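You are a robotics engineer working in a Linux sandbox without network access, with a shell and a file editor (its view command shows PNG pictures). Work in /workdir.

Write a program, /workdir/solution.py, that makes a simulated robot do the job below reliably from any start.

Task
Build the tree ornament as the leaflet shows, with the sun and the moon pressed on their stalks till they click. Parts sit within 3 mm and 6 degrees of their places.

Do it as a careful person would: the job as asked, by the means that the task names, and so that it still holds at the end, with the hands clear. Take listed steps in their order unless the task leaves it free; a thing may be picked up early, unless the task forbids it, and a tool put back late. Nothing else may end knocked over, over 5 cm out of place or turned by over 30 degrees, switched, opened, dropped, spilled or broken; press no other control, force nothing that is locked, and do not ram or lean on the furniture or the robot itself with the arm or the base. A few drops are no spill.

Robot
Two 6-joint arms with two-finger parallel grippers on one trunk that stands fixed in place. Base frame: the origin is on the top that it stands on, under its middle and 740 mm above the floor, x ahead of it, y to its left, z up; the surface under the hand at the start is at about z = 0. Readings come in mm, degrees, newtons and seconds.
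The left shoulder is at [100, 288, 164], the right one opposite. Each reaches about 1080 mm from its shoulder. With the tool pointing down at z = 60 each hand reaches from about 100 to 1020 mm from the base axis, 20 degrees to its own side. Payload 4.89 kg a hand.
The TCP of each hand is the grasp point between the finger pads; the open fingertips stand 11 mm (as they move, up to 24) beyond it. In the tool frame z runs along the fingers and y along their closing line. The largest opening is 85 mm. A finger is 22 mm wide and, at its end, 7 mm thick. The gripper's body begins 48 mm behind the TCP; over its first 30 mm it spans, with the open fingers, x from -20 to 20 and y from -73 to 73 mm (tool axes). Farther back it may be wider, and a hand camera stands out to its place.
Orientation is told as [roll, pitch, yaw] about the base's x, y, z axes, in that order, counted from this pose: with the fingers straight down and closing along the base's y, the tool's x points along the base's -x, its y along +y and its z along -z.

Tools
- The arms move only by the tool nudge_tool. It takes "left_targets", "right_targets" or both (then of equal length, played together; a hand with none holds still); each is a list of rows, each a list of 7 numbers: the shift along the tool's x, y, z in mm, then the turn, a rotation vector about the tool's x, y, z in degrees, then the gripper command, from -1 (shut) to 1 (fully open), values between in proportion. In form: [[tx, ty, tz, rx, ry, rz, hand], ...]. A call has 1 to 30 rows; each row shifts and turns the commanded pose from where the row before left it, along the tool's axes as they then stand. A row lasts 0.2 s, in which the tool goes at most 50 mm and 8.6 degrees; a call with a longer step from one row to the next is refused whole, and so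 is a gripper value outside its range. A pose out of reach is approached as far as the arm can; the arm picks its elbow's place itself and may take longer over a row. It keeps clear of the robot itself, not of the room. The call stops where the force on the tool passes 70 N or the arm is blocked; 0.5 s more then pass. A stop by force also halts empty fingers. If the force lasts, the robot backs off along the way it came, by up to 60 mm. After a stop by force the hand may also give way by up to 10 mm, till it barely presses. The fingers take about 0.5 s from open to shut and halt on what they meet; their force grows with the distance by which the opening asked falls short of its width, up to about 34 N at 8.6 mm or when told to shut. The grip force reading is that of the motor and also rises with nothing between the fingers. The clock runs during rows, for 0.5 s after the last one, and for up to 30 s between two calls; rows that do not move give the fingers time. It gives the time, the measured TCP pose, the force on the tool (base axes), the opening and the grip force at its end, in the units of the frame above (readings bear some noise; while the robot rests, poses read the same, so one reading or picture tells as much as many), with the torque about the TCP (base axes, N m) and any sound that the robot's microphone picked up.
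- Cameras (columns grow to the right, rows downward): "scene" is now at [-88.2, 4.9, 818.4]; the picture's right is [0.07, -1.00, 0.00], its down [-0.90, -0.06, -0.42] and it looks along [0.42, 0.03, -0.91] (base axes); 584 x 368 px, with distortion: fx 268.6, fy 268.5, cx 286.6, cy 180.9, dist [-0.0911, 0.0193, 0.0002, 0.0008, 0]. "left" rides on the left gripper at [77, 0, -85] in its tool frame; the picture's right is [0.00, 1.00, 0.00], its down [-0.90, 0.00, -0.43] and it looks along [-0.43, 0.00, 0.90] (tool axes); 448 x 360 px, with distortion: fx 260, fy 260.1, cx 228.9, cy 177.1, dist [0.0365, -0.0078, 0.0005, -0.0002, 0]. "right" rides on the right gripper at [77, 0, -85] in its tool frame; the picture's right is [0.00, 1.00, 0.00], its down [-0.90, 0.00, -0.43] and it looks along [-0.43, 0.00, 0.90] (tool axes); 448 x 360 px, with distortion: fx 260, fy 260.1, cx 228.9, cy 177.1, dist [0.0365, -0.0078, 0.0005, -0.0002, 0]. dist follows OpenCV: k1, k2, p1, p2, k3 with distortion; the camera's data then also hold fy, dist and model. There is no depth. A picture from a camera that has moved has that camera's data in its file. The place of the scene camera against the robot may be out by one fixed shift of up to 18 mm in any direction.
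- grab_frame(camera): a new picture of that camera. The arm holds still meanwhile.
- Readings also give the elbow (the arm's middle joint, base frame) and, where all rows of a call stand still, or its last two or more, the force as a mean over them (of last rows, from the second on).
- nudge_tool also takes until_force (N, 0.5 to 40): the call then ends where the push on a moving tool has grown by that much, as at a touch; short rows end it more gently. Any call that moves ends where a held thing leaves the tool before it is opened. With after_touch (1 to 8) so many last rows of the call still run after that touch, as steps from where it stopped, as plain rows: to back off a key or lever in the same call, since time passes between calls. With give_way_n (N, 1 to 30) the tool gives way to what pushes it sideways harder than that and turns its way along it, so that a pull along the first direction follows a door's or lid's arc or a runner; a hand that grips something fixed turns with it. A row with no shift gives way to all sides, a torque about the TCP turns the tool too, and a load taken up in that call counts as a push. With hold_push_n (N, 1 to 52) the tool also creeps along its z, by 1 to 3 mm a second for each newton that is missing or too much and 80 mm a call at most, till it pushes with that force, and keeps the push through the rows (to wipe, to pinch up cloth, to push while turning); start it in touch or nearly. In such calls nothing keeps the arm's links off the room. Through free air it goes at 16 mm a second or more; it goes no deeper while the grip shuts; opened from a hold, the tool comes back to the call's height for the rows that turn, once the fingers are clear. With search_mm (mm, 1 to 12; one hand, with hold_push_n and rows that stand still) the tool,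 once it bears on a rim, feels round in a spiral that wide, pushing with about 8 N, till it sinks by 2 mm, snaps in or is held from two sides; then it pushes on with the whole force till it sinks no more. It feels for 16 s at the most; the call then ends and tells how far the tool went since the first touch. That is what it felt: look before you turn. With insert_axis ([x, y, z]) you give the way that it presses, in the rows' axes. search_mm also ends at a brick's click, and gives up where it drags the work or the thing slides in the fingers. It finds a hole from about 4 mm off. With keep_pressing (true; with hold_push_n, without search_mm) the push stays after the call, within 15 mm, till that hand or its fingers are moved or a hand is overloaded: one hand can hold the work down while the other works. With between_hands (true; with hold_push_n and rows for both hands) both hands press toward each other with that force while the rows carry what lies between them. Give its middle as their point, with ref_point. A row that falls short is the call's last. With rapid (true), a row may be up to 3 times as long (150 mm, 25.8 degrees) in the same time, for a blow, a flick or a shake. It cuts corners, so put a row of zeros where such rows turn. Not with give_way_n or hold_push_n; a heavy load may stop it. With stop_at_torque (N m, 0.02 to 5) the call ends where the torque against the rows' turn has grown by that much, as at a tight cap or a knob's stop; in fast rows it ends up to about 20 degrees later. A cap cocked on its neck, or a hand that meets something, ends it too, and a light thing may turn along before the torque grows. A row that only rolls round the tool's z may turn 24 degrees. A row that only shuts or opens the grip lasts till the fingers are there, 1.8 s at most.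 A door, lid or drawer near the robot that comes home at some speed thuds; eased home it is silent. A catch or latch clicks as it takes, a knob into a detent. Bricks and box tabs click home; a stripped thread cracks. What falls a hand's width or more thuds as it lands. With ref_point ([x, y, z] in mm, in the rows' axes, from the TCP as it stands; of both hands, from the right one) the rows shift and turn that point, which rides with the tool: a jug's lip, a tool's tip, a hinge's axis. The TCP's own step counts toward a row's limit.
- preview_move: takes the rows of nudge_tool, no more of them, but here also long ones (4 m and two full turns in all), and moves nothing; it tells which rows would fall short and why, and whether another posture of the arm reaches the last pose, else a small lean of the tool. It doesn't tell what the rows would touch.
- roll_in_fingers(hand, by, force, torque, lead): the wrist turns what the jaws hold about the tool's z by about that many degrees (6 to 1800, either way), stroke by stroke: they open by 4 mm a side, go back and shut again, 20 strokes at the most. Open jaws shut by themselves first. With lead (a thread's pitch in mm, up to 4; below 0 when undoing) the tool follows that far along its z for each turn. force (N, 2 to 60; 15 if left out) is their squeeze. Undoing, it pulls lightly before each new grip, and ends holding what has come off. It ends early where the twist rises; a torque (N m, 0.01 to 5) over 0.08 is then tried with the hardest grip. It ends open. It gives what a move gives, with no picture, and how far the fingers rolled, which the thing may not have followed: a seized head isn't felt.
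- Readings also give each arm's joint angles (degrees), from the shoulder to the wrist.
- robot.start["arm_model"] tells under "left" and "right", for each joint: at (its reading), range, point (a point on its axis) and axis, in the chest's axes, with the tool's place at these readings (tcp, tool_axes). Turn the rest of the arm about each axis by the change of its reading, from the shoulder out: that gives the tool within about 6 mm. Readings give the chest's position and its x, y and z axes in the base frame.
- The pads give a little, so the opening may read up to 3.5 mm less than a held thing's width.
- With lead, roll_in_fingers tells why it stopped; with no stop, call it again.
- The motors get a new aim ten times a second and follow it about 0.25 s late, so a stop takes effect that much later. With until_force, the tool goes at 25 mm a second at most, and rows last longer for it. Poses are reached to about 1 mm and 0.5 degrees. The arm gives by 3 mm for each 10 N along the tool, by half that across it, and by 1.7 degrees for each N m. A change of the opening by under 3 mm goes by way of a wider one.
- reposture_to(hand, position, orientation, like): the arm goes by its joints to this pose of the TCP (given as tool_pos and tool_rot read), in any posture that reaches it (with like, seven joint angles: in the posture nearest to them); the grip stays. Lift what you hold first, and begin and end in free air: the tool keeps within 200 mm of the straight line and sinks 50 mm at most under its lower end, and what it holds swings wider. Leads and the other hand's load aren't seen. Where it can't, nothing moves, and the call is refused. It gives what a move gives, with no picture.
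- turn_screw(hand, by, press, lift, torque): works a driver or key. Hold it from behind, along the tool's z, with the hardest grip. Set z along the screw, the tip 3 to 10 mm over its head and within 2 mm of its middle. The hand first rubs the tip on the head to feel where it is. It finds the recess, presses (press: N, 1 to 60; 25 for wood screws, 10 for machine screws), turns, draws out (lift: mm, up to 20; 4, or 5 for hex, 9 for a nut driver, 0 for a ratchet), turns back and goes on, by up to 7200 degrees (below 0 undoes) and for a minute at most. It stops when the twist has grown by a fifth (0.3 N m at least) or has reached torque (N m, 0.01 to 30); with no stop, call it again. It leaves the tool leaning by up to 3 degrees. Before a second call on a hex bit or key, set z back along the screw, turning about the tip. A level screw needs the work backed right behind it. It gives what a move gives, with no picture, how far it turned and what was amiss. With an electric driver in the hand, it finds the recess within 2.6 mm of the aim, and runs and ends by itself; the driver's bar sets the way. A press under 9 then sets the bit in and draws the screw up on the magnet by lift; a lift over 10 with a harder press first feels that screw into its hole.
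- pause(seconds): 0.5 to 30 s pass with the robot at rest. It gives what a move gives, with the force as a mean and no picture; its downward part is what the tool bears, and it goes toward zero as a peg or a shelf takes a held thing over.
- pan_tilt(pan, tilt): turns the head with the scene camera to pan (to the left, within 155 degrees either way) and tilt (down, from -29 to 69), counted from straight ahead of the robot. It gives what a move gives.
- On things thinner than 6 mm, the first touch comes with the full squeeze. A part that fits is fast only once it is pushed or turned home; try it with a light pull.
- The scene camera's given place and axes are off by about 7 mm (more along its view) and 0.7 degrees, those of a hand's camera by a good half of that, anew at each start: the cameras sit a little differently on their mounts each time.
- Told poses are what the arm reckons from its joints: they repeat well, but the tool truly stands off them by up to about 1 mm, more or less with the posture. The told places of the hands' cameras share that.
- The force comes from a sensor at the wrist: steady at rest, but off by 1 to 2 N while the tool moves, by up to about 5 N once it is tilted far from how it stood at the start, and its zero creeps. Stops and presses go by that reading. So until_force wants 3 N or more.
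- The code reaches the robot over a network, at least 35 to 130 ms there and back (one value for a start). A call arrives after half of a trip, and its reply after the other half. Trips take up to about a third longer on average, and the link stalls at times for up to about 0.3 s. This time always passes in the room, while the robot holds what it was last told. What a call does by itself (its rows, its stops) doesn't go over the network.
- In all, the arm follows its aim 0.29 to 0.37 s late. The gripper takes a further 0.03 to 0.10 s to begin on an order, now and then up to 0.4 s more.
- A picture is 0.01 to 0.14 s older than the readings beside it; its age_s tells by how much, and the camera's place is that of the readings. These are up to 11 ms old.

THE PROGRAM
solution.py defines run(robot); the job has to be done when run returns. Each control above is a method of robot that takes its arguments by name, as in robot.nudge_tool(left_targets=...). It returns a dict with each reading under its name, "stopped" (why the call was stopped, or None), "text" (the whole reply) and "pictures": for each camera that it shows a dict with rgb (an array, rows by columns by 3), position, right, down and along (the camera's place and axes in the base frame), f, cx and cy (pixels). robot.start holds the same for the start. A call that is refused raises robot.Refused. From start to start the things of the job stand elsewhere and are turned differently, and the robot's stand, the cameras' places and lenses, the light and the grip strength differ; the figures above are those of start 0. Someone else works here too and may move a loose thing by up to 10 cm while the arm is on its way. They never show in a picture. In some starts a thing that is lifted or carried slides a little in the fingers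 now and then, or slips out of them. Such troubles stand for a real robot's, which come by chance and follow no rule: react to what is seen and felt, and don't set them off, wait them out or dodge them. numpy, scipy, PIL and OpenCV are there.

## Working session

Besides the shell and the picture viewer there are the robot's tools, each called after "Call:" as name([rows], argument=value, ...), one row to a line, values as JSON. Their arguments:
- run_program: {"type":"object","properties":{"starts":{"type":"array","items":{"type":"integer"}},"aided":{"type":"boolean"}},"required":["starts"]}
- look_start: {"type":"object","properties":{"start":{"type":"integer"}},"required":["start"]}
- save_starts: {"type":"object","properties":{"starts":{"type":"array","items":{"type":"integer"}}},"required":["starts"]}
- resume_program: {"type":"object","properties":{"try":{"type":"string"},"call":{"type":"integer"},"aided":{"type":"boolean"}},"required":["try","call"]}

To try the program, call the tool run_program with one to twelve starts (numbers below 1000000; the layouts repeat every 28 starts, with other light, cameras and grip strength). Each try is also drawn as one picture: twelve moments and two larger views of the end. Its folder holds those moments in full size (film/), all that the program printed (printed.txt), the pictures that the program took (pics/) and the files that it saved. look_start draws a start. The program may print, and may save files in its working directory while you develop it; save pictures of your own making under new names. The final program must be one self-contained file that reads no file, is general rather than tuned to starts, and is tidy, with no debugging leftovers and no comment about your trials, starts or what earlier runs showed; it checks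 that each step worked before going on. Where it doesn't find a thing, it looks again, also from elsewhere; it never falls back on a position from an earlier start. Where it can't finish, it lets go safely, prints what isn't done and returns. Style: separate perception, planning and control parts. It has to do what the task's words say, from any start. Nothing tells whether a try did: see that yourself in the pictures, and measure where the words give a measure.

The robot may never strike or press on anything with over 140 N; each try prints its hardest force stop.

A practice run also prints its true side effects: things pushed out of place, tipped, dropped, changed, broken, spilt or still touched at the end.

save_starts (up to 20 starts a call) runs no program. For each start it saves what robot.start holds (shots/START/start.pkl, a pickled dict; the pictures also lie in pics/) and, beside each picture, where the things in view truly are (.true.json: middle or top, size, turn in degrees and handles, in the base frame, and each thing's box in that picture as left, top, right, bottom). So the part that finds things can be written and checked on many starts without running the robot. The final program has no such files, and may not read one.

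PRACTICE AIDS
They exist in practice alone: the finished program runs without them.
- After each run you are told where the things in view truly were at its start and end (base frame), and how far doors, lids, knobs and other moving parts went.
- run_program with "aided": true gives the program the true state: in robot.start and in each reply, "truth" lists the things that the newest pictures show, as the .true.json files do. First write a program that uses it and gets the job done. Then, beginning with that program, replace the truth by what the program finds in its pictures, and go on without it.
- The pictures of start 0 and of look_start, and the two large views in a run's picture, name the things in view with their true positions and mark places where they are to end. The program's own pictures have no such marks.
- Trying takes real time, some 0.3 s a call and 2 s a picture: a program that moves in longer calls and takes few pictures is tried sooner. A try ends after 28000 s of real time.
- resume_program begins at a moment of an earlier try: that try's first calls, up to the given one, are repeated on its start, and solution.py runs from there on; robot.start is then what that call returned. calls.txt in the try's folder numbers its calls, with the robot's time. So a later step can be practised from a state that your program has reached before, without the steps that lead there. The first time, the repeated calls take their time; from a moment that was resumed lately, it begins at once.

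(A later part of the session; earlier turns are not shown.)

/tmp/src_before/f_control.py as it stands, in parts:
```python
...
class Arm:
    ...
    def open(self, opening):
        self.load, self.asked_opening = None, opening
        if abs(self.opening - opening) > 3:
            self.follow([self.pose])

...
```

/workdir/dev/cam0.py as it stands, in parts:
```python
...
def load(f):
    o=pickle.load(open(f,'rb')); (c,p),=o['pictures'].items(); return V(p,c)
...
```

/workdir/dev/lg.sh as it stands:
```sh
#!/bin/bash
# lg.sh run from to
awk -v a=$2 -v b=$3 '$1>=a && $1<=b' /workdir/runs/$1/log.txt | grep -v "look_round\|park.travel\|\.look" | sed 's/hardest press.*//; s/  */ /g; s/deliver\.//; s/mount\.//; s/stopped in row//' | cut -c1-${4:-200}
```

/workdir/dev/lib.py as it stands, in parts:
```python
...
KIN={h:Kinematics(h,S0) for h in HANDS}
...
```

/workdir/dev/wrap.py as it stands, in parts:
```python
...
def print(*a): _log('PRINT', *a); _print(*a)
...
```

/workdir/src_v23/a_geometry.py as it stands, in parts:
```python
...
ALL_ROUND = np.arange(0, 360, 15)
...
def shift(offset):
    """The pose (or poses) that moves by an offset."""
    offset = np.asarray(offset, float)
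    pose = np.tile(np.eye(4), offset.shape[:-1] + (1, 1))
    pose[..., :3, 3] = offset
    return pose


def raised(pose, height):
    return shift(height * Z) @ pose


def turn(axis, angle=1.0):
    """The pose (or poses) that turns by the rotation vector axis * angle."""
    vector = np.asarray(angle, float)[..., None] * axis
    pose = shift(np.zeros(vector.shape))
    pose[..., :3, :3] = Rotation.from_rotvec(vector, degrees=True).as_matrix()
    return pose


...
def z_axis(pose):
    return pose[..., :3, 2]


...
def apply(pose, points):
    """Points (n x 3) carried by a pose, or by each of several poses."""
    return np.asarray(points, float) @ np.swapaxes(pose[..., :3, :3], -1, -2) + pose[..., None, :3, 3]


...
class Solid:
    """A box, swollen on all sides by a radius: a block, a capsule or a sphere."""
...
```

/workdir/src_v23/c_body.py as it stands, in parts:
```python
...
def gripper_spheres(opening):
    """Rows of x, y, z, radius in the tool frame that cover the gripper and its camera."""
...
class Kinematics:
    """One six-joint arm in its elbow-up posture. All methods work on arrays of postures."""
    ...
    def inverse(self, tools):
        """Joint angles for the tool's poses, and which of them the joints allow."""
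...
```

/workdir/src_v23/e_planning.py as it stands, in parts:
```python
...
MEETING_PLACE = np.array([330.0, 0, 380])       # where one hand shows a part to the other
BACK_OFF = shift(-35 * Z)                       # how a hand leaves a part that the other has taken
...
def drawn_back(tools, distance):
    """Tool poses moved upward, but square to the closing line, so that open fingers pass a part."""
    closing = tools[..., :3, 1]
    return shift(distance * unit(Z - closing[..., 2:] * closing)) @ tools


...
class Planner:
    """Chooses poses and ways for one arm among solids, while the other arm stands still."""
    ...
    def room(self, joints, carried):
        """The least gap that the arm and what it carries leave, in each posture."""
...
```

Call:
run_program(starts=[108,111,113,115,116,118,82,83], aided=true)

```text
start 108: the program ran to its end; ended at 805 s after 387 calls; force stops 0; side effects: none; picture: runs/026_start108/film.png
truly, at the start (base frame, mm): tall wooden tree half middle [435.0, 180.0, 66.0], turned -90.0 degrees; green resin tree half middle [435.0, -240.0, 72.0], turned -90.0 degrees; short wooden tree half middle [245.0, 180.0, 53.0], turned -90.0 degrees; teal resin tree half middle [245.0, -240.0, 54.0], turned -90.0 degrees; tall wooden tree half middle [340.0, 180.0, 66.0], turned -90.0 degrees; green resin tree half middle [340.0, -240.0, 72.0], turned -90.0 degrees; long walnut stalk middle [295.0, -325.0, 86.0], turned -90.0 degrees; short walnut stalk middle [295.0, 265.0, 66.0], turned -90.0 degrees; orange sun ball middle [152.0, -223.0, 17.0], turned 23.0 degrees; white moon ball middle [246.0, -350.0, 27.0], turned -87.0 degrees; ornament leaflet middle [619.0, -20.0, 133.0], turned -94.0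 degrees; red t-shirt middle [618.0, 377.0, 31.0], its own corners (two of the hem, then the upper outer ends) [[695.0, 384.0, 1.0], [623.0, 374.0, 1.0], [567.0, 478.0, 1.0], [672.0, 302.0, 1.0]], the middle of its top edge [533.0, 401.0, 5.0], 20% lying open; blue ornament base middle [337.0, -30.0, 28.0], turned -90.0 degrees; ornament parts board middle [335.0, -30.0, 15.0], turned -90.0 degrees
truly, at the end (base frame, mm): tall wooden tree half middle [317.0, 65.0, 77.0], turned -90.0 degrees; green resin tree half middle [423.0, -237.0, 35.0], turned -96.0 degrees; short wooden tree half middle [308.0, -30.0, 64.0], turned -90.0 degrees; teal resin tree half middle [308.0, -31.0, 80.0], turned 0.0 degrees; tall wooden tree half middle [317.0, -125.0, 77.0], turned -90.0 degrees; green resin tree half middle [394.0, -239.0, 29.0], turned -89.0 degrees; long walnut stalk middle [377.0, 18.0, 97.0], turned -30.0 degrees; short walnut stalk middle [377.0, -78.0, 77.0], turned -120.0 degrees; orange sun ball middle [377.0, 18.0, 178.0], turned 38.0 degrees; white moon ball middle [377.0, -78.0, 133.0], turned -58.0 degrees; red t-shirt middle [618.0, 377.0, 31.0], its own corners (two of the hem, then the upper outer ends) [[695.0, 384.0, 1.0], [623.0, 374.0, 1.0], [567.0, 478.0, 1.0], [672.0, 302.0, 1.0]], the middle of its top edge [533.0, 401.0, 5.0], 20% lying open
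Trying again: the teal resin half slipped out of the fingers.
Trying again: the left resin half slipped out of the fingers.
Trying again: there is no clear way for the arm.
Trying again: there is no clear way for the arm.
Trying again: there is no clear way for the arm.
Trying again: there is no clear way for the arm.
Trying again: there is no clear way for the arm.
Trying again: there is no clear way for the arm.
FAILED the left resin half could not be seated
Trying again: the right resin half slipped out of the fingers.
Trying again: there is no clear way for the arm.
Trying again: there is no clear way for the arm.
Trying again: there is no clear way for the arm.
Trying again: there is no clear way for the arm.
Trying again: there is no clear way for the arm.
Trying again: there is no clear way for the arm.
FAILED the right resin half could not be seated

start 111: the program ran to its end; ended at 888 s after 438 calls; force stops 0; side effects: none; picture: runs/026_start111/film.png
truly, at the start (base frame, mm): tall wooden tree half middle [385.0, 180.0, 66.0], turned -90.0 degrees; green resin tree half middle [385.0, -240.0, 72.0], turned -90.0 degrees; short wooden tree half middle [195.0, 180.0, 53.0], turned -90.0 degrees; teal resin tree half middle [195.0, -240.0, 54.0], turned -90.0 degrees; tall wooden tree half middle [290.0, 180.0, 66.0], turned -90.0 degrees; green resin tree half middle [290.0, -240.0, 72.0], turned -90.0 degrees; long walnut stalk middle [245.0, -325.0, 86.0], turned -90.0 degrees; short walnut stalk middle [245.0, 265.0, 66.0], turned -90.0 degrees; orange sun ball middle [199.0, 251.0, 31.0], turned 84.0 degrees; white moon ball middle [111.0, 221.0, 13.0], turned -106.0 degrees; ornament leaflet middle [568.0, -59.0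, 133.0], turned -91.0 degrees; red t-shirt middle [568.0, 377.0, 31.0], its own corners (two of the hem, then the upper outer ends) [[645.0, 384.0, 1.0], [573.0, 374.0, 1.0], [517.0, 478.0, 1.0], [622.0, 302.0, 1.0]], the middle of its top edge [483.0, 401.0, 5.0], 20% lying open; blue ornament base middle [287.0, -30.0, 28.0], turned -90.0 degrees; ornament parts board middle [285.0, -30.0, 15.0], turned -90.0 degrees
truly, at the end (base frame, mm): tall wooden tree half middle [266.0, 65.0, 77.0], turned -90.0 degrees; green resin tree half middle [266.0, -125.0, 98.0], turned 180.0 degrees; short wooden tree half middle [259.0, -30.0, 64.0], turned -90.0 degrees; teal resin tree half middle [259.0, -30.0, 80.0], turned -180.0 degrees; tall wooden tree half middle [266.0, -125.0, 77.0], turned -90.0 degrees; green resin tree half middle [266.0, 65.0, 98.0], turned -180.0 degrees; long walnut stalk middle [327.0, 18.0, 97.0], turned -30.0 degrees; short walnut stalk middle [327.0, -78.0, 77.0], turned -119.0 degrees; orange sun ball middle [327.0, 18.0, 178.0], turned 69.0 degrees; white moon ball middle [327.0, -78.0, 133.0], turned -107.0 degrees; red t-shirt middle [568.0, 377.0, 31.0], its own corners (two of the hem, then the upper outer ends) [[645.0, 384.0, 1.0], [573.0, 374.0, 1.0], [517.0, 478.0, 1.0], [622.0, 302.0, 1.0]], the middle of its top edge [483.0, 401.0, 5.0], 20% lying open; ornament leaflet middle [568.0, -59.0, 133.0], turned -91.0 degrees
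Trying again: the teal resin half slipped out of the fingers.
Trying again: the left resin half slipped out of the fingers.
Trying again: the right resin half slipped out of the fingers.

start 113: the program ran to its end; ended at 806 s after 408 calls; force stops 0; side effects: none; picture: runs/026_start113/film.png
truly, at the start (base frame, mm): tall wooden tree half middle [385.0, 230.0, 66.0], turned -90.0 degrees; green resin tree half middle [385.0, -190.0, 72.0], turned -90.0 degrees; short wooden tree half middle [195.0, 230.0, 53.0], turned -90.0 degrees; teal resin tree half middle [195.0, -190.0, 54.0], turned -90.0 degrees; tall wooden tree half middle [290.0, 230.0, 66.0], turned -90.0 degrees; green resin tree half middle [290.0, -190.0, 72.0], turned -90.0 degrees; long walnut stalk middle [245.0, -275.0, 86.0], turned -90.0 degrees; short walnut stalk middle [245.0, 315.0, 66.0], turned -90.0 degrees; orange sun ball middle [414.0, 145.0, 31.0], turned 101.0 degrees; white moon ball middle [323.0, 207.0, 27.0], turned -167.0 degrees; ornament leaflet middle [566.0, 47.0, 133.0], turned -89.0 degrees; red t-shirt middle [568.0, 427.0, 31.0], its own corners (two of the hem, then the upper outer ends) [[645.0, 434.0, 1.0], [573.0, 424.0, 1.0], [517.0, 528.0, 1.0], [622.0, 352.0, 1.0]], the middle of its top edge [483.0, 451.0, 5.0], 20% lying open; blue ornament base middle [287.0, 20.0, 28.0], turned -90.0 degrees; ornament parts board middle [285.0, 20.0, 15.0], turned -90.0 degrees
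truly, at the end (base frame, mm): tall wooden tree half middle [266.0, 115.0, 77.0], turned -90.0 degrees; green resin tree half middle [266.0, -75.0, 98.0], turned 0.0 degrees; short wooden tree half middle [258.0, 20.0, 64.0], turned -90.0 degrees; teal resin tree half middle [258.0, 21.0, 80.0], turned 0.0 degrees; tall wooden tree half middle [266.0, -75.0, 77.0], turned -90.0 degrees; green resin tree half middle [266.0, 115.0, 98.0], turned -180.0 degrees; long walnut stalk middle [327.0, 68.0, 97.0], turned -60.0 degrees; short walnut stalk middle [327.0, -28.0, 77.0], turned -150.0 degrees; orange sun ball middle [327.0, 68.0, 178.0], turned 86.0 degrees; white moon ball middle [327.0, -28.0, 133.0], turned 164.0 degrees; red t-shirt middle [568.0, 427.0, 31.0], its own corners (two of the hem, then the upper outer ends) [[645.0, 434.0, 1.0], [573.0, 424.0, 1.0], [517.0, 528.0, 1.0], [622.0, 352.0, 1.0]], the middle of its top edge [483.0, 451.0, 5.0], 20% lying open; ornament leaflet middle [566.0, 47.0, 133.0], turned -89.0 degrees
Trying again: the teal resin half slipped out of the fingers.
Trying again: the left resin half slipped out of the fingers.
Trying again: the right resin half slipped out of the fingers.

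start 115: the program ran to its end; ended at 940 s after 438 calls; force stops 0; side effects: none; picture: runs/026_start115/film.png
truly, at the start (base frame, mm): tall wooden tree half middle [335.0, 230.0, 66.0], turned -90.0 degrees; green resin tree half middle [335.0, -190.0, 72.0], turned -90.0 degrees; short wooden tree half middle [145.0, 230.0, 53.0], turned -90.0 degrees; teal resin tree half middle [145.0, -190.0, 54.0], turned -90.0 degrees; tall wooden tree half middle [240.0, 230.0, 66.0], turned -90.0 degrees; green resin tree half middle [240.0, -190.0, 72.0], turned -90.0 degrees; long walnut stalk middle [195.0, -275.0, 86.0], turned -90.0 degrees; orange sun ball middle [105.0, -34.0, 31.0], turned 98.0 degrees; white moon ball middle [179.0, -225.0, 27.0], turned -21.0 degrees; ornament leaflet middle [531.0, 27.0, 133.0], turned -91.0 degrees; red t-shirt middle [518.0, 427.0, 31.0], its own corners (two of the hem, then the upper outer ends) [[595.0, 434.0, 1.0], [523.0, 424.0, 1.0], [467.0, 528.0, 1.0], [572.0, 352.0, 1.0]], the middle of its top edge [433.0, 451.0, 5.0], 20% lying open; blue ornament base middle [237.0, 20.0, 28.0], turned -90.0 degrees; ornament parts board middle [235.0, 20.0, 15.0], turned -90.0 degrees
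truly, at the end (base frame, mm): tall wooden tree half middle [217.0, 115.0, 77.0], turned -90.0 degrees; green resin tree half middle [325.0, -134.0, 27.0], turned 175.0 degrees; short wooden tree half middle [208.0, 20.0, 64.0], turned -90.0 degrees; teal resin tree half middle [208.0, 20.0, 80.0], turned 0.0 degrees; tall wooden tree half middle [217.0, -75.0, 77.0], turned -90.0 degrees; green resin tree half middle [283.0, -195.0, 29.0], turned -99.0 degrees; long walnut stalk middle [277.0, 68.0, 97.0], turned -31.0 degrees; short walnut stalk middle [277.0, -28.0, 77.0], turned -149.0 degrees; orange sun ball middle [277.0, 68.0, 178.0], turned 82.0 degrees; white moon ball middle [277.0, -28.0, 133.0], turned -7.0 degrees; red t-shirt middle [518.0, 427.0, 31.0], its own corners (two of the hem, then the upper outer ends) [[595.0, 434.0, 1.0], [523.0, 424.0, 1.0], [467.0, 528.0, 1.0], [572.0, 352.0, 1.0]], the middle of its top edge [433.0, 451.0, 5.0], 20% lying open
Trying again: the teal resin half slipped out of the fingers.
Trying again: the left resin half slipped out of the fingers.
Trying again: there is no clear way for the arm.
Trying again: there is no clear way for the arm.
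Trying again: there is no clear way for the arm.
Trying again: there is no clear way for the arm.
Trying again: there is no clear way for the arm.
Trying again: there is no clear way for the arm.
FAILED the left resin half could not be seated
Trying again: the right resin half slipped out of the fingers.
Trying again: the fingers did not shut on the right resin half.
Trying again: the fingers did not shut on the right resin half.
Trying again: the fingers did not shut on the right resin half.
Trying again: the fingers did not shut on the right resin half.
Trying again: the fingers did not shut on the right resin half.
Trying again: there is no clear way for the arm.
FAILED the right resin half could not be seated

start 116: the program ran to its end; ended at 866 s after 447 calls; force stops 0; side effects: none; picture: runs/026_start116/film.png
truly, at the start (base frame, mm): tall wooden tree half middle [335.0, 230.0, 66.0], turned -90.0 degrees; green resin tree half middle [335.0, -190.0, 72.0], turned -90.0 degrees; short wooden tree half middle [145.0, 230.0, 53.0], turned -90.0 degrees; teal resin tree half middle [145.0, -190.0, 54.0], turned -90.0 degrees; tall wooden tree half middle [240.0, 230.0, 66.0], turned -90.0 degrees; green resin tree half middle [240.0, -190.0, 72.0], turned -90.0 degrees; long walnut stalk middle [195.0, -275.0, 86.0], turned -90.0 degrees; short walnut stalk middle [195.0, 315.0, 66.0], turned -90.0 degrees; orange sun ball middle [34.0, 136.0, 17.0], turned -107.0 degrees; white moon ball middle [296.0, -269.0, 27.0], turned 3.0 degrees; ornament leaflet middle [516.0, 29.0, 133.0], turned -90.0 degrees; blue ornament base middle [237.0, 20.0, 28.0], turned -90.0 degrees; red t-shirt middle [518.0, 427.0, 31.0], its own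 corners (two of the hem, then the upper outer ends) [[595.0, 434.0, 1.0], [523.0, 424.0, 1.0], [467.0, 528.0, 1.0], [572.0, 352.0, 1.0]], the middle of its top edge [433.0, 451.0, 5.0], 20% lying open; ornament parts board middle [235.0, 20.0, 15.0], turned -90.0 degrees
truly, at the end (base frame, mm): tall wooden tree half middle [217.0, 115.0, 77.0], turned -90.0 degrees; green resin tree half middle [216.0, -75.0, 98.0], turned -180.0 degrees; short wooden tree half middle [209.0, 20.0, 64.0], turned -90.0 degrees; teal resin tree half middle [323.0, -402.0, 3.0], turned -180.0 degrees; tall wooden tree half middle [216.0, -75.0, 77.0], turned -90.0 degrees; green resin tree half middle [286.0, -213.0, 29.0], turned -116.0 degrees; long walnut stalk middle [277.0, 68.0, 97.0], turned -30.0 degrees; short walnut stalk middle [277.0, -28.0, 77.0], turned -120.0 degrees; orange sun ball middle [277.0, 68.0, 178.0], turned -70.0 degrees; white moon ball middle [277.0, -28.0, 133.0], turned 50.0 degrees; red t-shirt middle [518.0, 427.0, 31.0], its own corners (two of the hem, then the upper outer ends) [[595.0, 434.0, 1.0], [523.0, 424.0, 1.0], [467.0, 528.0, 1.0], [572.0, 352.0, 1.0]], the middle of its top edge [433.0, 451.0, 5.0], 20% lying open; ornament leaflet middle [516.0, 29.0, 133.0], turned -90.0 degrees
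Trying again: the left wooden half did not go into its seat.
Trying again: the teal resin half slipped out of the fingers.
Trying again: there is no room for the hand.
Trying again: there is no room for the hand.
Trying again: there is no room for the hand.
Trying again: there is no room for the hand.
Trying again: there is no room for the hand.
Trying again: there is no room for the hand.
FAILED the teal resin half could not be seated
Trying again: the left resin half slipped out of the fingers.
Trying again: the fingers did not shut on the left resin half.
Trying again: the fingers did not shut on the left resin half.
Trying again: the fingers did not shut on the left resin half.
Trying again: the fingers did not shut on the left resin half.
Trying again: the fingers did not shut on the left resin half.
Trying again: the fingers did not shut on the left resin half.
FAILED the left resin half could not be seated
Trying again: the right resin half slipped out of the fingers.

start 118: the program ran to its end; ended at 858 s after 439 calls; force stops 0; side effects: none; picture: runs/026_start118/film.png
truly, at the start (base frame, mm): tall wooden tree half middle [385.0, 180.0, 66.0], turned -90.0 degrees; green resin tree half middle [385.0, -240.0, 72.0], turned -90.0 degrees; short wooden tree half middle [195.0, 180.0, 53.0], turned -90.0 degrees; teal resin tree half middle [195.0, -240.0, 54.0], turned -90.0 degrees; tall wooden tree half middle [290.0, 180.0, 66.0], turned -90.0 degrees; green resin tree half middle [290.0, -240.0, 72.0], turned -90.0 degrees; long walnut stalk middle [245.0, -325.0, 86.0], turned -90.0 degrees; short walnut stalk middle [245.0, 265.0, 66.0], turned -90.0 degrees; orange sun ball middle [83.0, 77.0, 17.0], turned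 95.0 degrees; white moon ball middle [404.0, 87.0, 27.0], turned 18.0 degrees; ornament leaflet middle [554.0, -65.0, 133.0], turned -87.0 degrees; red t-shirt middle [568.0, 377.0, 31.0], its own corners (two of the hem, then the upper outer ends) [[645.0, 384.0, 1.0], [573.0, 374.0, 1.0], [517.0, 478.0, 1.0], [622.0, 302.0, 1.0]], the middle of its top edge [483.0, 401.0, 5.0], 20% lying open; blue ornament base middle [287.0, -30.0, 28.0], turned -90.0 degrees; ornament parts board middle [285.0, -30.0, 15.0], turned -90.0 degrees
truly, at the end (base frame, mm): tall wooden tree half middle [266.0, 65.0, 77.0], turned -90.0 degrees; green resin tree half middle [267.0, -125.0, 98.0], turned 0.0 degrees; short wooden tree half middle [259.0, -30.0, 64.0], turned -90.0 degrees; teal resin tree half middle [375.0, -452.0, 3.0], turned -180.0 degrees; tall wooden tree half middle [267.0, -125.0, 77.0], turned -90.0 degrees; green resin tree half middle [266.0, 65.0, 98.0], turned 180.0 degrees; long walnut stalk middle [327.0, 18.0, 97.0], turned -30.0 degrees; short walnut stalk middle [327.0, -78.0, 77.0], turned -119.0 degrees; orange sun ball middle [327.0, 18.0, 178.0], turned 126.0 degrees; white moon ball middle [327.0, -78.0, 133.0], turned -12.0 degrees; red t-shirt middle [568.0, 377.0, 31.0], its own corners (two of the hem, then the upper outer ends) [[645.0, 384.0, 1.0], [573.0, 374.0, 1.0], [517.0, 478.0, 1.0], [622.0, 302.0, 1.0]], the middle of its top edge [483.0, 401.0, 5.0], 20% lying open; ornament leaflet middle [556.0, -65.0, 133.0], turned -87.0 degrees
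Trying again: the teal resin half slipped out of the fingers.
Trying again: the fingers did not shut on the teal resin half.
Trying again: there is no room for the hand.
Trying again: there is no room for the hand.
Trying again: there is no room for the hand.
Trying again: there is no room for the hand.
Trying again: there is no room for the hand.
FAILED the teal resin half could not be seated
Trying again: the left resin half slipped out of the fingers.
Trying again: the right resin half slipped out of the fingers.
Trying again: the fingers met something on their way to the right resin half.
Trying again: the fingers met something on their way to the right resin half.

start 82: the program ran to its end; ended at 766 s after 367 calls; force stops 0; side effects: none; picture: runs/026_start82/film.png
truly, at the start (base frame, mm): tall wooden tree half middle [335.0, 230.0, 66.0], turned -90.0 degrees; green resin tree half middle [335.0, -190.0, 72.0], turned -90.0 degrees; short wooden tree half middle [145.0, 230.0, 53.0], turned -90.0 degrees; teal resin tree half middle [145.0, -190.0, 54.0], turned -90.0 degrees; tall wooden tree half middle [240.0, 230.0, 66.0], turned -90.0 degrees; green resin tree half middle [240.0, -190.0, 72.0], turned -90.0 degrees; long walnut stalk middle [195.0, -275.0, 86.0], turned -90.0 degrees; short walnut stalk middle [195.0, 315.0, 66.0], turned -90.0 degrees; orange sun ball middle [93.0, -141.0, 31.0], turned 65.0 degrees; white moon ball middle [62.0, 197.0, 13.0], turned -91.0 degrees; ornament leaflet middle [502.0, 18.0, 133.0], turned -88.0 degrees; red t-shirt middle [518.0, 427.0, 31.0], its own corners (two of the hem, then the upper outer ends) [[595.0, 434.0, 1.0], [523.0, 424.0, 1.0], [467.0, 528.0, 1.0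], [572.0, 352.0, 1.0]], the middle of its top edge [433.0, 451.0, 5.0], 20% lying open; blue ornament base middle [237.0, 20.0, 28.0], turned -90.0 degrees; ornament parts board middle [235.0, 20.0, 15.0], turned -90.0 degrees
truly, at the end (base frame, mm): tall wooden tree half middle [217.0, 115.0, 77.0], turned -90.0 degrees; green resin tree half middle [323.0, -399.0, 9.0], turned 0.0 degrees; short wooden tree half middle [209.0, 20.0, 64.0], turned -90.0 degrees; teal resin tree half middle [324.0, -399.0, 3.0], turned 0.0 degrees; tall wooden tree half middle [217.0, -75.0, 77.0], turned -90.0 degrees; green resin tree half middle [324.0, 440.0, 3.0], turned -178.0 degrees; long walnut stalk middle [277.0, 68.0, 97.0], turned -32.0 degrees; short walnut stalk middle [277.0, -28.0, 77.0], turned -150.0 degrees; orange sun ball middle [277.0, 68.0, 178.0], turned 64.0 degrees; white moon ball middle [277.0, -28.0, 133.0], turned -93.0 degrees; red t-shirt middle [518.0, 427.0, 31.0], its own corners (two of the hem, then the upper outer ends) [[595.0, 434.0, 1.0], [523.0, 424.0, 1.0], [467.0, 528.0, 1.0], [572.0, 352.0, 1.0]], the middle of its top edge [433.0, 451.0, 5.0], 20% lying open
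Trying again: the teal resin half slipped out of the fingers.
Trying again: the left hand cannot take over the teal resin half.
Trying again: there is no room for the hand.
Trying again: there is no room for the hand.
Trying again: there is no room for the hand.
Trying again: there is no room for the hand.
Trying again: there is no room for the hand.
FAILED the teal resin half could not be seated
Trying again: the left resin half slipped out of the fingers.
Trying again: there is no room for the hand.
Trying again: there is no room for the hand.
Trying again: there is no room for the hand.
Trying again: there is no room for the hand.
Trying again: there is no room for the hand.
Trying again: there is no room for the hand.
FAILED the left resin half could not be seated
Trying again: the right resin half slipped out of the fingers.
Trying again: there is no room for the hand.
Trying again: there is no room for the hand.
Trying again: there is no room for the hand.
Trying again: there is no room for the hand.
Trying again: there is no room for the hand.
Trying again: there is no room for the hand.
FAILED the right resin half could not be seated

start 83: the program ran to its end; ended at 838 s after 406 calls; force stops 0; side effects: none; picture: runs/026_start83/film.png
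truly, at the start (base frame, mm): tall wooden tree half middle [385.0, 180.0, 66.0], turned -90.0 degrees; green resin tree half middle [385.0, -240.0, 72.0], turned -90.0 degrees; short wooden tree half middle [195.0, 180.0, 53.0], turned -90.0 degrees; teal resin tree half middle [195.0, -240.0, 54.0], turned -90.0 degrees; tall wooden tree half middle [290.0, 180.0, 66.0], turned -90.0 degrees; green resin tree half middle [290.0, -240.0, 72.0], turned -90.0 degrees; long walnut stalk middle [245.0, -325.0, 86.0], turned -90.0 degrees; short walnut stalk middle [245.0, 265.0, 66.0], turned -90.0 degrees; orange sun ball middle [199.0, 251.0, 31.0], turned 84.0 degrees; white moon ball middle [111.0, 221.0, 13.0], turned -106.0 degrees; ornament leaflet middle [568.0, -59.0, 133.0], turned -91.0 degrees; red t-shirt middle [568.0, 377.0, 31.0], its own corners (two of the hem, then the upper outer ends) [[645.0, 384.0, 1.0], [573.0, 374.0, 1.0], [517.0, 478.0, 1.0], [622.0, 302.0, 1.0]], the middle of its top edge [483.0, 401.0, 5.0], 20% lying open; blue ornament base middle [287.0, -30.0, 28.0], turned -90.0 degrees; ornament parts board middle [285.0, -30.0, 15.0], turned -90.0 degrees
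truly, at the end (base frame, mm): tall wooden tree half middle [267.0, 65.0, 77.0], turned -90.0 degrees; green resin tree half middle [266.0, -125.0, 98.0], turned 180.0 degrees; short wooden tree half middle [258.0, -30.0, 64.0], turned -90.0 degrees; teal resin tree half middle [258.0, -30.0, 80.0], turned 180.0 degrees; tall wooden tree half middle [266.0, -125.0, 77.0], turned -90.0 degrees; green resin tree half middle [345.0, -243.0, 29.0], turned -94.0 degrees; long walnut stalk middle [327.0, 18.0, 97.0], turned -31.0 degrees; short walnut stalk middle [327.0, -78.0, 77.0], turned -120.0 degrees; orange sun ball middle [327.0, 18.0, 178.0], turned 53.0 degrees; white moon ball middle [327.0, -78.0, 133.0], turned -106.0 degrees; red t-shirt middle [568.0, 377.0, 31.0], its own corners (two of the hem, then the upper outer ends) [[645.0, 384.0, 1.0], [573.0, 374.0, 1.0], [517.0, 478.0, 1.0], [622.0, 302.0, 1.0]], the middle of its top edge [483.0, 401.0, 5.0], 20% lying open; ornament leaflet middle [568.0, -59.0, 133.0], turned -91.0 degrees
Trying again: the teal resin half slipped out of the fingers.
Trying again: the left resin half slipped out of the fingers.
Trying again: there is no clear way for the arm.
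Trying again: there is no clear way for the arm.
Trying again: there is no clear way for the arm.
Trying again: there is no clear way for the arm.
Trying again: there is no clear way for the arm.
Trying again: there is no clear way for the arm.
FAILED the left resin half could not be seated
Trying again: the right resin half slipped out of the fingers.
```

```bash
cd /workdir && cat > dev/tip.sh <<'P'
#!/bin/bash
# tip.sh run : condensed story of the recoveries
awk '/DROP/{f=1} f' /workdir/runs/$1/log.txt | grep "DROP\|GRASP\|PRINT\|shut_on\|SEEN.*half\|SEEN.*stalk" | grep -v "slipped out" | sed 's/hardest press.*//; s/  */ /g; s/ F \[[^]]*\]//; s/PRINT Trying again: //; s/ resin half//; s/^\([0-9]*\) [0-9]*s/\1/' | awk '{k=$2 $3; if (k!=p) print; p=k}' | cut -c1-${3:-120} | head -${2:-30}
P
chmod +x dev/tip.sh; dev/tip.sh 026_start108 16; echo; dev/tip.sh 026_start82 24
```

```text
240 DROP teal 1
260 SEEN teal [ 292.1 -241.8 28.3] tilt 89.5 ERR [ 0.1 -0.8 -0.7] ttilt 90
260 GRASP 56.0 tip [-1. 0. 24.] z [-1. 0. 0.] tilt 1
265 r pick.take.shut_on [ 275.6 -243. 44.6] op 55.9 40.8 
274 SEEN teal [328.4 -5.2 309.3] tilt 13.1 ERR [-1.6 -0.2 0.3] ttilt 13
278 l hand_over.take.shut_on [319.5 -13. 359.3] op 5.9 40.7 
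290 SEEN teal [316.9 42.1 379.8] tilt 0.1 ERR [-0.1 0.1 -0.2] ttilt 0
311 SEEN left [ 339.8 -239.9 70.9] tilt 0.2 ERR [-0.2 0.1 -1.1] ttilt 0
315 r pick.take.shut_on [ 339.7 -240.2 131.1] op 5.9 40.2 
315 DROP left 1
335 SEEN left [ 387. -239.9 53.5] tilt 60.3 ERR [-0. 0.1 -0.5] ttilt 60
335 GRASP 24 tip [5.9 0. 3.4] z [-0.9 0. -0.5] tilt 1
340 r pick.take.shut_on [ 336.7 -239.5 53.9] op 24.1 40.7 
341 there is no clear way for the arm.
341 PRINT FAILED the left could not be seated
351 SEEN right [ 440.1 -239.8 70.8] tilt 5.9 ERR [ 0.1 0.2 -1.2] ttilt 6

228 DROP teal 1
249 SEEN teal [ 75.7 -189.9 13.9] tilt 104.7 ERR [-0.3 0.1 0.9] ttilt 105
249 GRASP 24 tip [1.5 0.3 4. ] z [1. 0.2 0. ] tilt 17
254 r pick.take.shut_on [ 104.4 -188.3 42.3] op 25.0 37.7 
262 SEEN teal [322.2 2.1 308.8] tilt 11.6 ERR [0.2 1.1 0.8] ttilt 11
267 the left hand cannot take over the teal.
274 SEEN teal [ 322. -399.6 3.8] tilt 89.4 ERR [-0. 0.4 0.8] ttilt 90
274 GRASP 24 tip [-1.9 -0. 3.5] z [ 1. -0. 0.3] tilt 16
279 r pick.take.shut_on [ 321.7 -442.4 26.4] op 24.2 38.1 
280 there is no room for the hand.
280 PRINT FAILED the teal could not be seated
291 SEEN left [ 239.8 -189.3 71.9] tilt 0.3 ERR [-0.2 0.7 -0.1] ttilt 0
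295 r pick.take.shut_on [ 239.6 -189.7 132. ] op 5.9 37.2 
295 DROP left -1
315 SEEN left [ 173.6 -181.5 29.6] tilt 89.9 ERR [-0.4 0.5 0.6] ttilt 90
315 GRASP 66.0 tip [-6.5 -0. 24. ] z [-1. 0. -0.] tilt 0
320 r pick.take.shut_on [ 206.9 -185.4 38.4] op 65.9 37.9 
321 there is no room for the hand.
321 PRINT FAILED the left could not be seated
332 SEEN right [ 335. -189.4 71.5] tilt 0.3 ERR [-0. 0.6 -0.5] ttilt 0
336 r pick.take.shut_on [ 335.8 -189.9 132.2] op 5.9 37.4 
336 DROP right -1
356 SEEN right [ 268.2 -191.6 29. ] tilt 90.2 ERR [ 0.2 0.4 -0. ] ttilt 90
356 GRASP 66.0 tip [ 6.5 -0. 24. ] z [ 1. -0. -0.] tilt 0
```

```bash
cd /workdir && cat dev/rec.py; cat > dev/t49.py <<'P'
exec(open('/workdir/dev/lib.py').read())
def sol(a): return [Solid(r[:16].reshape(4,4).astype(float),r[16:19].astype(float),float(r[19])) for r in a]
def grasps(run):
    for r in pickle.load(open(f'/workdir/runs/{run}/rec.dat','rb')):
        if r[0]=='grasp':
            _,k,nm,side,pose,seat,rise,so,j,oa,tool=r
            P=Planner(KIN['right' if side==1 else 'left'],j,[],oa,np.zeros(3)); P.other_arm=oa; P.solids=sol(so)
            yield k,globals()[nm],P,pose,seat,rise,tool
def carried(shape,grip,w):
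    c,r=np.hsplit(shape.spheres,[3]); return np.vstack([gripper_spheres(w)]+[np.c_[apply(grip,c)+s*Z,r] for s in (0,15)])
if __name__=='__main__':
  for run,K,w in (('026_start82',274,24),('026_start82',315,66),('026_start108',335,24),('026_start108',260,56)):
    for k,shape,P,pose,seat,rise,tool in grasps(run):
        if k!=K: continue
        grip=inv(tool)@pose; C=carried(shape,grip,w); P.joints=P.kinematics.inverse(drawn_back(tool,rise))[0][0]
        tools = raised(shift(MEETING_PLACE), -110) @ turn(Z, ALL_ROUND) @ inv(grip)
        j,ok=P.kinematics.inverse(tools); bo=P.kinematics.inverse(tools@BACK_OFF)[1]; rm=P.room(j,C)
        print(run,K,'start room',P.room(P.joints[None],C),'cam up',tools[0,2,0])
        for a,b,c,d,t in zip(j,ok,bo,rm,tools):
            if b or (np.sum((a<Kinematics.LOW)|(a>Kinematics.HIGH))==1 and d>0): print('  ',z_axis(t),a.round(),b,c,d.round(1))
P
OMP_NUM_THREADS=1 python dev/t49.py
```

```text
exec(open('/workdir/dev/lib.py').read())
from PIL import Image
class Rec:
    def __init__(s,d):
        s.d=d if os.path.isdir(d) else glob.glob(f'/workdir/runs/{d}')[0]; s.R=pickle.load(open(s.d+'/rec.dat','rb'))
        s.pics=sorted([f for f in glob.glob(s.d+'/pics/*.png') if not os.path.basename(f).startswith('000_')],key=lambda f:int(os.path.basename(f).split('_')[0]))
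        s.fits=[r for r in s.R if r[0]=='fit']; s.spots=[r for r in s.R if r[0]=='spot']
    def view(s,n):
        r=[r for r in s.R if r[0]=='view' and r[1]==n][0]; f=s.pics[n-1]; p=json.load(open(f[:-4]+'.json')); p['rgb']=np.array(Image.open(f).convert('RGB'))
        v=View(p,r[2],r[3].astype(float)); v.rgb=p['rgb']; v.n=n; v.f=f; return v
def solids_of(a): return [Solid(r[:16].reshape(4,4).astype(float),r[16:19].astype(float),float(r[19])) for r in a]
def shape_of(n): return globals()[n] if n.isupper() else globals()[n]()
026_start82 274 start room [27.87] cam up 0.9659258262890685
   [-0.25  0.93  0.26] [  6.  25. 114. -11.  17. -58.] False False 25.3
   [-0.48  0.84  0.26] [  9.  26. 105.   5.  26. -33.] True True 4.3
   [-0.68  0.68  0.26] [ 12.  31.  95.  10.  36. -22.] True True -40.4
   [-0.84  0.48  0.26] [ 17.  38.  84.  10.  45. -15.] True True -48.0
   [-0.93  0.25  0.26] [ 22.  44.  72.   7.  55. -11.] True True -48.0
   [-0.97  0.    0.26] [27. 50. 61.  4. 64. -8.] True True -48.0
   [-0.93 -0.25  0.26] [32. 55. 50. -0. 73. -5.] True True -48.0
   [-0.84 -0.48  0.26] [38. 60. 41. -4. 83. -2.] True True -48.0
   [-0.68 -0.68  0.26] [43. 63. 34. -7. 92.  1.] True False -48.0
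   [-0.48 -0.84  0.26] [ 48.  64.  32.  -9. 102.   3.] True False -15.9
   [-0.25 -0.93  0.26] [ 53.  63.  36.  -8. 111.   6.] True True -29.2
   [-0.   -0.97  0.26] [ 58.  59.  43.  -6. 121.   9.] True True -30.4
   [ 0.25 -0.93  0.26] [ 62.  55.  52.  -3. 131.  14.] True True -13.7
   [ 0.48 -0.84  0.26] [ 66.  49.  62.  -3. 141.  20.] True True -25.8
   [ 0.68 -0.68  0.26] [ 69.  45.  72.  -6. 152.  30.] True True -36.8
026_start82 315 start room [16.3] cam up 1.0
   [-1.  0. -0.] [27. 41. 63. 14. 63.  0.] True True -40.0
   [-0.97 -0.26 -0.  ] [32. 46. 53.  9. 73.  0.] True True -40.0
   [-0.87 -0.5  -0.  ] [38. 51. 44.  5. 82.  0.] True True -28.7
   [-0.71 -0.71 -0.  ] [43. 54. 38.  3. 92. -0.] True True -16.6
   [-0.5  -0.87 -0.  ] [ 48.  55.  37.   2. 102.  -0.] True True 8.0
   [-0.26 -0.97 -0.  ] [ 53.  53.  40.   3. 112.  -0.] True True -6.7
   [-0. -1. -0.] [ 57.  50.  47.   7. 123.  -0.] True True -7.0
   [ 0.26 -0.97 -0.  ] [ 62.  44.  57.  11. 133.  -0.] True True -12.9
   [ 0.5  -0.87 -0.  ] [ 66.  38.  67.  15. 144.  -0.] True True -18.5
   [ 0.71 -0.71 -0.  ] [ 69.  31.  78.  20. 156.  -0.] True True -22.2
   [-0.26  0.97 -0.  ] [  7.   2. 118.  30.   8.   0.] False False 94.3
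   [-0.5   0.87 -0.  ] [  9.  11. 108.  29.  21.   0.] False True 58.6
   [-0.71  0.71 -0.  ] [13. 19. 97. 26. 32.  0.] True True -2.5
   [-0.87  0.5  -0.  ] [17. 27. 86. 22. 43.  0.] True True -20.4
   [-0.97  0.26 -0.  ] [22. 34. 74. 18. 53.  0.] True True -20.0
026_start108 335 start room [-4.] cam up -0.8660254037844387
   [-0.87  0.   -0.5 ] [  28.   28.   69.   40.   66. -165.] True True 76.4
   [-0.84 -0.22 -0.5 ] [  33.   34.   60.   35.   75. -171.] True False 78.0
   [-0.75 -0.43 -0.5 ] [  38.   38.   52.   31.   83. -176.] False False 77.8
   [-0.61 -0.61 -0.5 ] [ 43.  41.  48.  29.  92. 179.] False False 54.6
   [-0.43 -0.75 -0.5 ] [ 48.  41.  47.  29. 101. 174.] False False 6.0
   [-0.22 -0.84 -0.5 ] [ 52.  40.  50.  32. 109. 168.] True True 14.8
   [-0.   -0.87 -0.5 ] [ 57.  36.  57.  37. 118. 162.] True True 29.3
   [ 0.22 -0.84 -0.5 ] [ 61.  31.  66.  45. 127. 154.] True True 54.4
   [ 0.43 -0.75 -0.5 ] [ 64.  24.  77.  57. 136. 144.] True True 40.0
   [ 0.61 -0.61 -0.5 ] [ 67.  17.  90.  73. 143. 129.] True True 29.1
   [ 0.75 -0.43 -0.5 ] [ 69.   9. 104.  98. 149. 107.] True True 31.5
   [ 0.84 -0.22 -0.5 ] [ 69.   4. 117. 131. 149.  78.] True True 39.3
   [ 0.87 -0.   -0.5 ] [ 67.   1. 127. 162. 143.  50.] True True 47.1
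   [ 0.84  0.22 -0.5 ] [ 62.  -3. 134. 181. 129.  28.] True True 61.7
   [ 0.75  0.43 -0.5 ] [ 52.  -9. 141. 190. 109.  11.] True True 72.2
   [ 0.61  0.61 -0.5 ] [ 38. -15. 146. 190.  84.  -3.] True True 71.6
   [ 0.43  0.75 -0.5 ] [ 24. -20. 147. 182.  60. -20.] True True 71.5
   [ 0.22  0.84 -0.5 ] [ 14. -21. 145. 164.  41. -42.] True True 71.9
   [ 0.    0.87 -0.5 ] [ 10. -20. 138. 135.  31. -71.] True True 72.9
   [-0.22  0.84 -0.5 ] [  10.  -14.  127.  104.   30. -101.] True True 74.3
   [-0.43  0.75 -0.5 ] [  11.   -5.  114.   81.   35. -124.] True True 76.1
   [-0.61  0.61 -0.5 ] [  15.    5.  102.   66.   42. -140.] True True 75.5
   [-0.75  0.43 -0.5 ] [  19.   14.   90.   55.   49. -150.] True True 75.1
   [-0.84  0.22 -0.5 ] [  23.   21.   79.   47.   58. -159.] True True 75.4
026_start108 260 start room [-0.23] cam up -1.0
   [-1.  0.  0.] [ 27.  41.  61.  13.  63. 180.] False False 11.2
   [-0.97 -0.26  0.  ] [ 32.  48.  51.   8.  73. 180.] False False 23.1
   [-0.87 -0.5   0.  ] [ 38.  53.  41.   4.  82. 180.] False False 35.2
   [-0.71 -0.71  0.  ] [  43.   56.   35.    1.   92. -180.] False False 40.3
   [-0.5  -0.87  0.  ] [  48.   57.   33.    0.  102. -180.] False False 2.2
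   [-0.26 -0.97  0.  ] [  53.   55.   37.    2.  112. -180.] False False 11.7
   [-0. -1.  0.] [  58.   51.   45.    6.  122. -180.] False False 22.4
   [ 0.26 -0.97  0.  ] [  62.   45.   55.   10.  133. -180.] False False 17.3
   [ 0.5  -0.87  0.  ] [  66.   39.   66.   15.  144. -180.] False False 14.2
   [ 0.71 -0.71  0.  ] [  69.   32.   77.   19.  156. -180.] False False 9.7
   [0.97 0.26 0.  ] [ 65.  24. 133. 246. 140.  -0.] False False 30.6
   [0.87 0.5  0.  ] [ 54.  19. 143. 252. 114.  -0.] False False 56.4
   [0.71 0.71 0.  ] [ 38.  15. 150. 255.  83.   0.] False False 35.3
   [0.5  0.87 0.  ] [ 20.  14. 152. 257.  50.   0.] False False 30.0
   [0.26 0.97 0.  ] [  9.  16. 148. 254.  24.   0.] False False 46.4
   [-0.71  0.71  0.  ] [ 12.  19.  96.  26.  33. 180.] False False 52.7
   [-0.87  0.5   0.  ] [ 17.  27.  85.  22.  43. 180.] False False 38.2
   [-0.97  0.26  0.  ] [ 22.  35.  73.  18.  53. 180.] False False 16.4
```

```bash
cd /workdir && dev/tip.sh 026_start116 26 | tail -17; echo; dev/tip.sh 026_start118 12;  dev/tip.sh 026_start118 60 | tail -16; echo; dev/tip.sh 026_start115 60 | tail -24 | head -10; dev/lg.sh 026_start82 255 267 170
```

```text
301 SEEN left [ 286.6 -214.6 29.1] tilt 89.6 ERR [0.6 0.4 0.1] ttilt 90
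301 GRASP 24 tip [ -8. -1.4 -12.1] z [0.7 0.1 0.7] tilt 46
306 r pick.take.shut_on [ 207. -178.3 50.5] op 0.0 24.4 
307 r take.shut_on.release [ 207. -178.3 50.5] op 32.0 0.0 
308 the fingers did not shut on the left.
314 SEEN left [ 286.7 -214.8 29. ] tilt 89.5 ERR [ 0.7 0.2 -0. ] ttilt 90
314 GRASP 24 tip [ -8. -1.4 -12.1] z [0.7 0.1 0.7] tilt 46
319 r pick.take.shut_on [ 207.2 -178.3 50.2] op 0.0 24.7 
320 r take.shut_on.release [ 207.2 -178.3 50.2] op 32.0 0.0 
321 the fingers did not shut on the left.
327 SEEN left [ 287. -214.5 28.8] tilt 89.4 ERR [ 1. 0.5 -0.2] ttilt 90
327 GRASP 24 tip [ -8. -1.4 -12.1] z [0.7 0.1 0.7] tilt 46
332 r pick.take.shut_on [ 207.6 -178.6 50.3] op 0.0 22.2 
333 r take.shut_on.release [ 207.7 -178.6 50.3] op 32.0 0.1 
334 the fingers did not shut on the left.
340 SEEN left [ 286.5 -214.7 29.3] tilt 89.6 ERR [0.5 0.3 0.3] ttilt 90
340 GRASP 24 tip [ -8. -1.4 -12.1] z [0.7 0.1 0.7] tilt 46

228 DROP teal 1
248 SEEN teal [ 127. -241.2 13.5] tilt 105.3 ERR [-0. 0.8 -0.5] ttilt 105
248 GRASP 24 tip [5.8 1. 0.6] z [-0.9 -0.2 0.5] tilt 16
253 r pick.take.shut_on [ 170.2 -243.2 50.3] op 0.0 16.1 
254 r take.shut_on.release [ 170.2 -243.2 50.3] op 32.0 0.1 
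255 the fingers did not shut on the teal.
261 SEEN teal [ 124.3 -243.6 12.5] tilt 104.1 ERR [-0.7 0.4 -0.5] ttilt 104
261 GRASP 24 tip [2.4 0.4 6.6] z [-0.9 -0.2 0.5] tilt 17
266 r pick.take.shut_on [ 161.1 -250.6 43.2] op 24.8 21.0 
267 there is no room for the hand.
267 PRINT FAILED the teal could not be seated
278 SEEN left [ 289.6 -240. 71.9] tilt 0.1 ERR [-0.4 -0. -0.1] ttilt 0
332 SEEN left [342.5 47.6 379.9] tilt 0.1 ERR [ 0.5 -0.4 -0.1] ttilt 0
352 SEEN right [ 384.6 -239.9 71.4] tilt 0.1 ERR [-0.4 0.1 -0.6] ttilt 0
356 r pick.take.shut_on [ 384.9 -239.6 132.5] op 6.0 20.4 
356 DROP right 1
376 SEEN right [ 437.7 -234.5 41.1] tilt 76.2 ERR [-0.3 0.5 -0.9] ttilt 76
376 GRASP 24 tip [ 7.4 0. 15.4] z [-0.7 0. -0.7] tilt 31
380 the fingers met something on their way to the right.
386 SEEN right [ 437.7 -235. 40.9] tilt 76.7 ERR [-0.3 0. -1.1] ttilt 76
386 GRASP 24 tip [ 7.4 0. 15.4] z [-0.7 0. -0.7] tilt 32
390 the fingers met something on their way to the right.
396 SEEN right [ 438. -235.4 40.8] tilt 77.0 ERR [-0. -0.4 -0.2] ttilt 77
396 GRASP 66.0 tip [-6.4 -1.1 24. ] z [-1. -0.2 0. ] tilt 14
401 r pick.take.shut_on [ 403.7 -239.8 40.9] op 65.6 21.0 
409 SEEN right [337.9 1.3 327.5] tilt 11.7 ERR [-0.1 -0.7 1.5] ttilt 12
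413 l hand_over.take.shut_on [342.7 6.6 386.5] op 6.0 20.4 
425 SEEN right [332.6 69.6 378.9] tilt 10.3 ERR [-0.4 -0.4 -0.1] ttilt 10

374 GRASP 66.0 tip [ 4.9 0.9 28.9] z [-0.7 -0.1 -0.7] tilt 54
379 r pick.take.shut_on [ 337.4 -138. 44.8] op 54.4 20.2 
380 r take.shut_on.release [ 338.2 -137.1 46.1] op 74.4 0.1 
381 the fingers did not shut on the right.
387 SEEN right [ 327.7 -126.9 27. ] tilt 98.5 ERR [0.7 0.1 0. ] ttilt 98
387 GRASP 66.0 tip [ 5.2 0.9 29.3] z [-0.7 -0.1 -0.7] tilt 55
392 r pick.take.shut_on [ 331.1 -139.7 45. ] op 53.2 19.3 
393 r take.shut_on.release [ 331.3 -139.5 44.8] op 74.4 0.1 
394 the fingers did not shut on the right.
401 SEEN right [ 326.1 -129.4 26.9] tilt 97.9 ERR [ 0.1 -0.4 -0.1] ttilt 98
255 494s r take.draw_back.line [ 105.5 -182.3 84.5] F [ 0.3 -0.1 -0.2] op 25.0 37.2 teal resin half [ 76.2 -184. 53.5] tilt 104.7 ERR [-0.8 -0. -2.5] ttilt 104 
256 498s r attempt.hand_over.travel [325.7 23. 274. ] F [-1.2 3. 2.3] op 25.0 38.0 teal resin half [322.3 -0.7 309.3] tilt 12.0 ERR [-0.7 -2.7 1.3] ttilt 11 
262 508s FIT TEAL_RESIN [59, 60] agree 0.77 moved [-0.3 2.3 -0.5] [-0.6 0.3 -0.3]
262 508s FIT TEAL_RESIN [59, 60] agree 0.48 moved [-3.1 1.8 -1.5] [8.2 2.5 8.7]
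262 508s SEEN teal resin half [322.2 2.1 308.8] tilt 11.6 ERR [0.2 1.1 0.8] ttilt 11
264 520s r hand_over.set_down.travel [ 335.8 -434.4 75.7] F [0.8 0.8 1.1] op 25.0 37.6 teal resin half [ 332.1 -399.1 55.7] tilt 89.8 ERR [0.1 0.9 0.7] ttilt 90 
265 525s r set_down.lower_and_release.line [ 326.3 -434.3 26.6] F [0.4 0.4 2.3] op 25.0 37.5 teal resin half [ 322.6 -399. 6.6] tilt 89.8 ERR [0.6 1. 0.6] ttilt 90  18 TO
266 526s r set_down.lower_and_release.release [ 326.4 -434.3 26.8] F [0.2 0.7 1.8] op 32.0 0.0 
267 528s r lower_and_release.draw_back.line [ 334.1 -434.6 70.5] F [0. 0.8 0.6] op 32.4 0.1 
267 528s PRINT Trying again: the left hand cannot take over the teal resin half.
```

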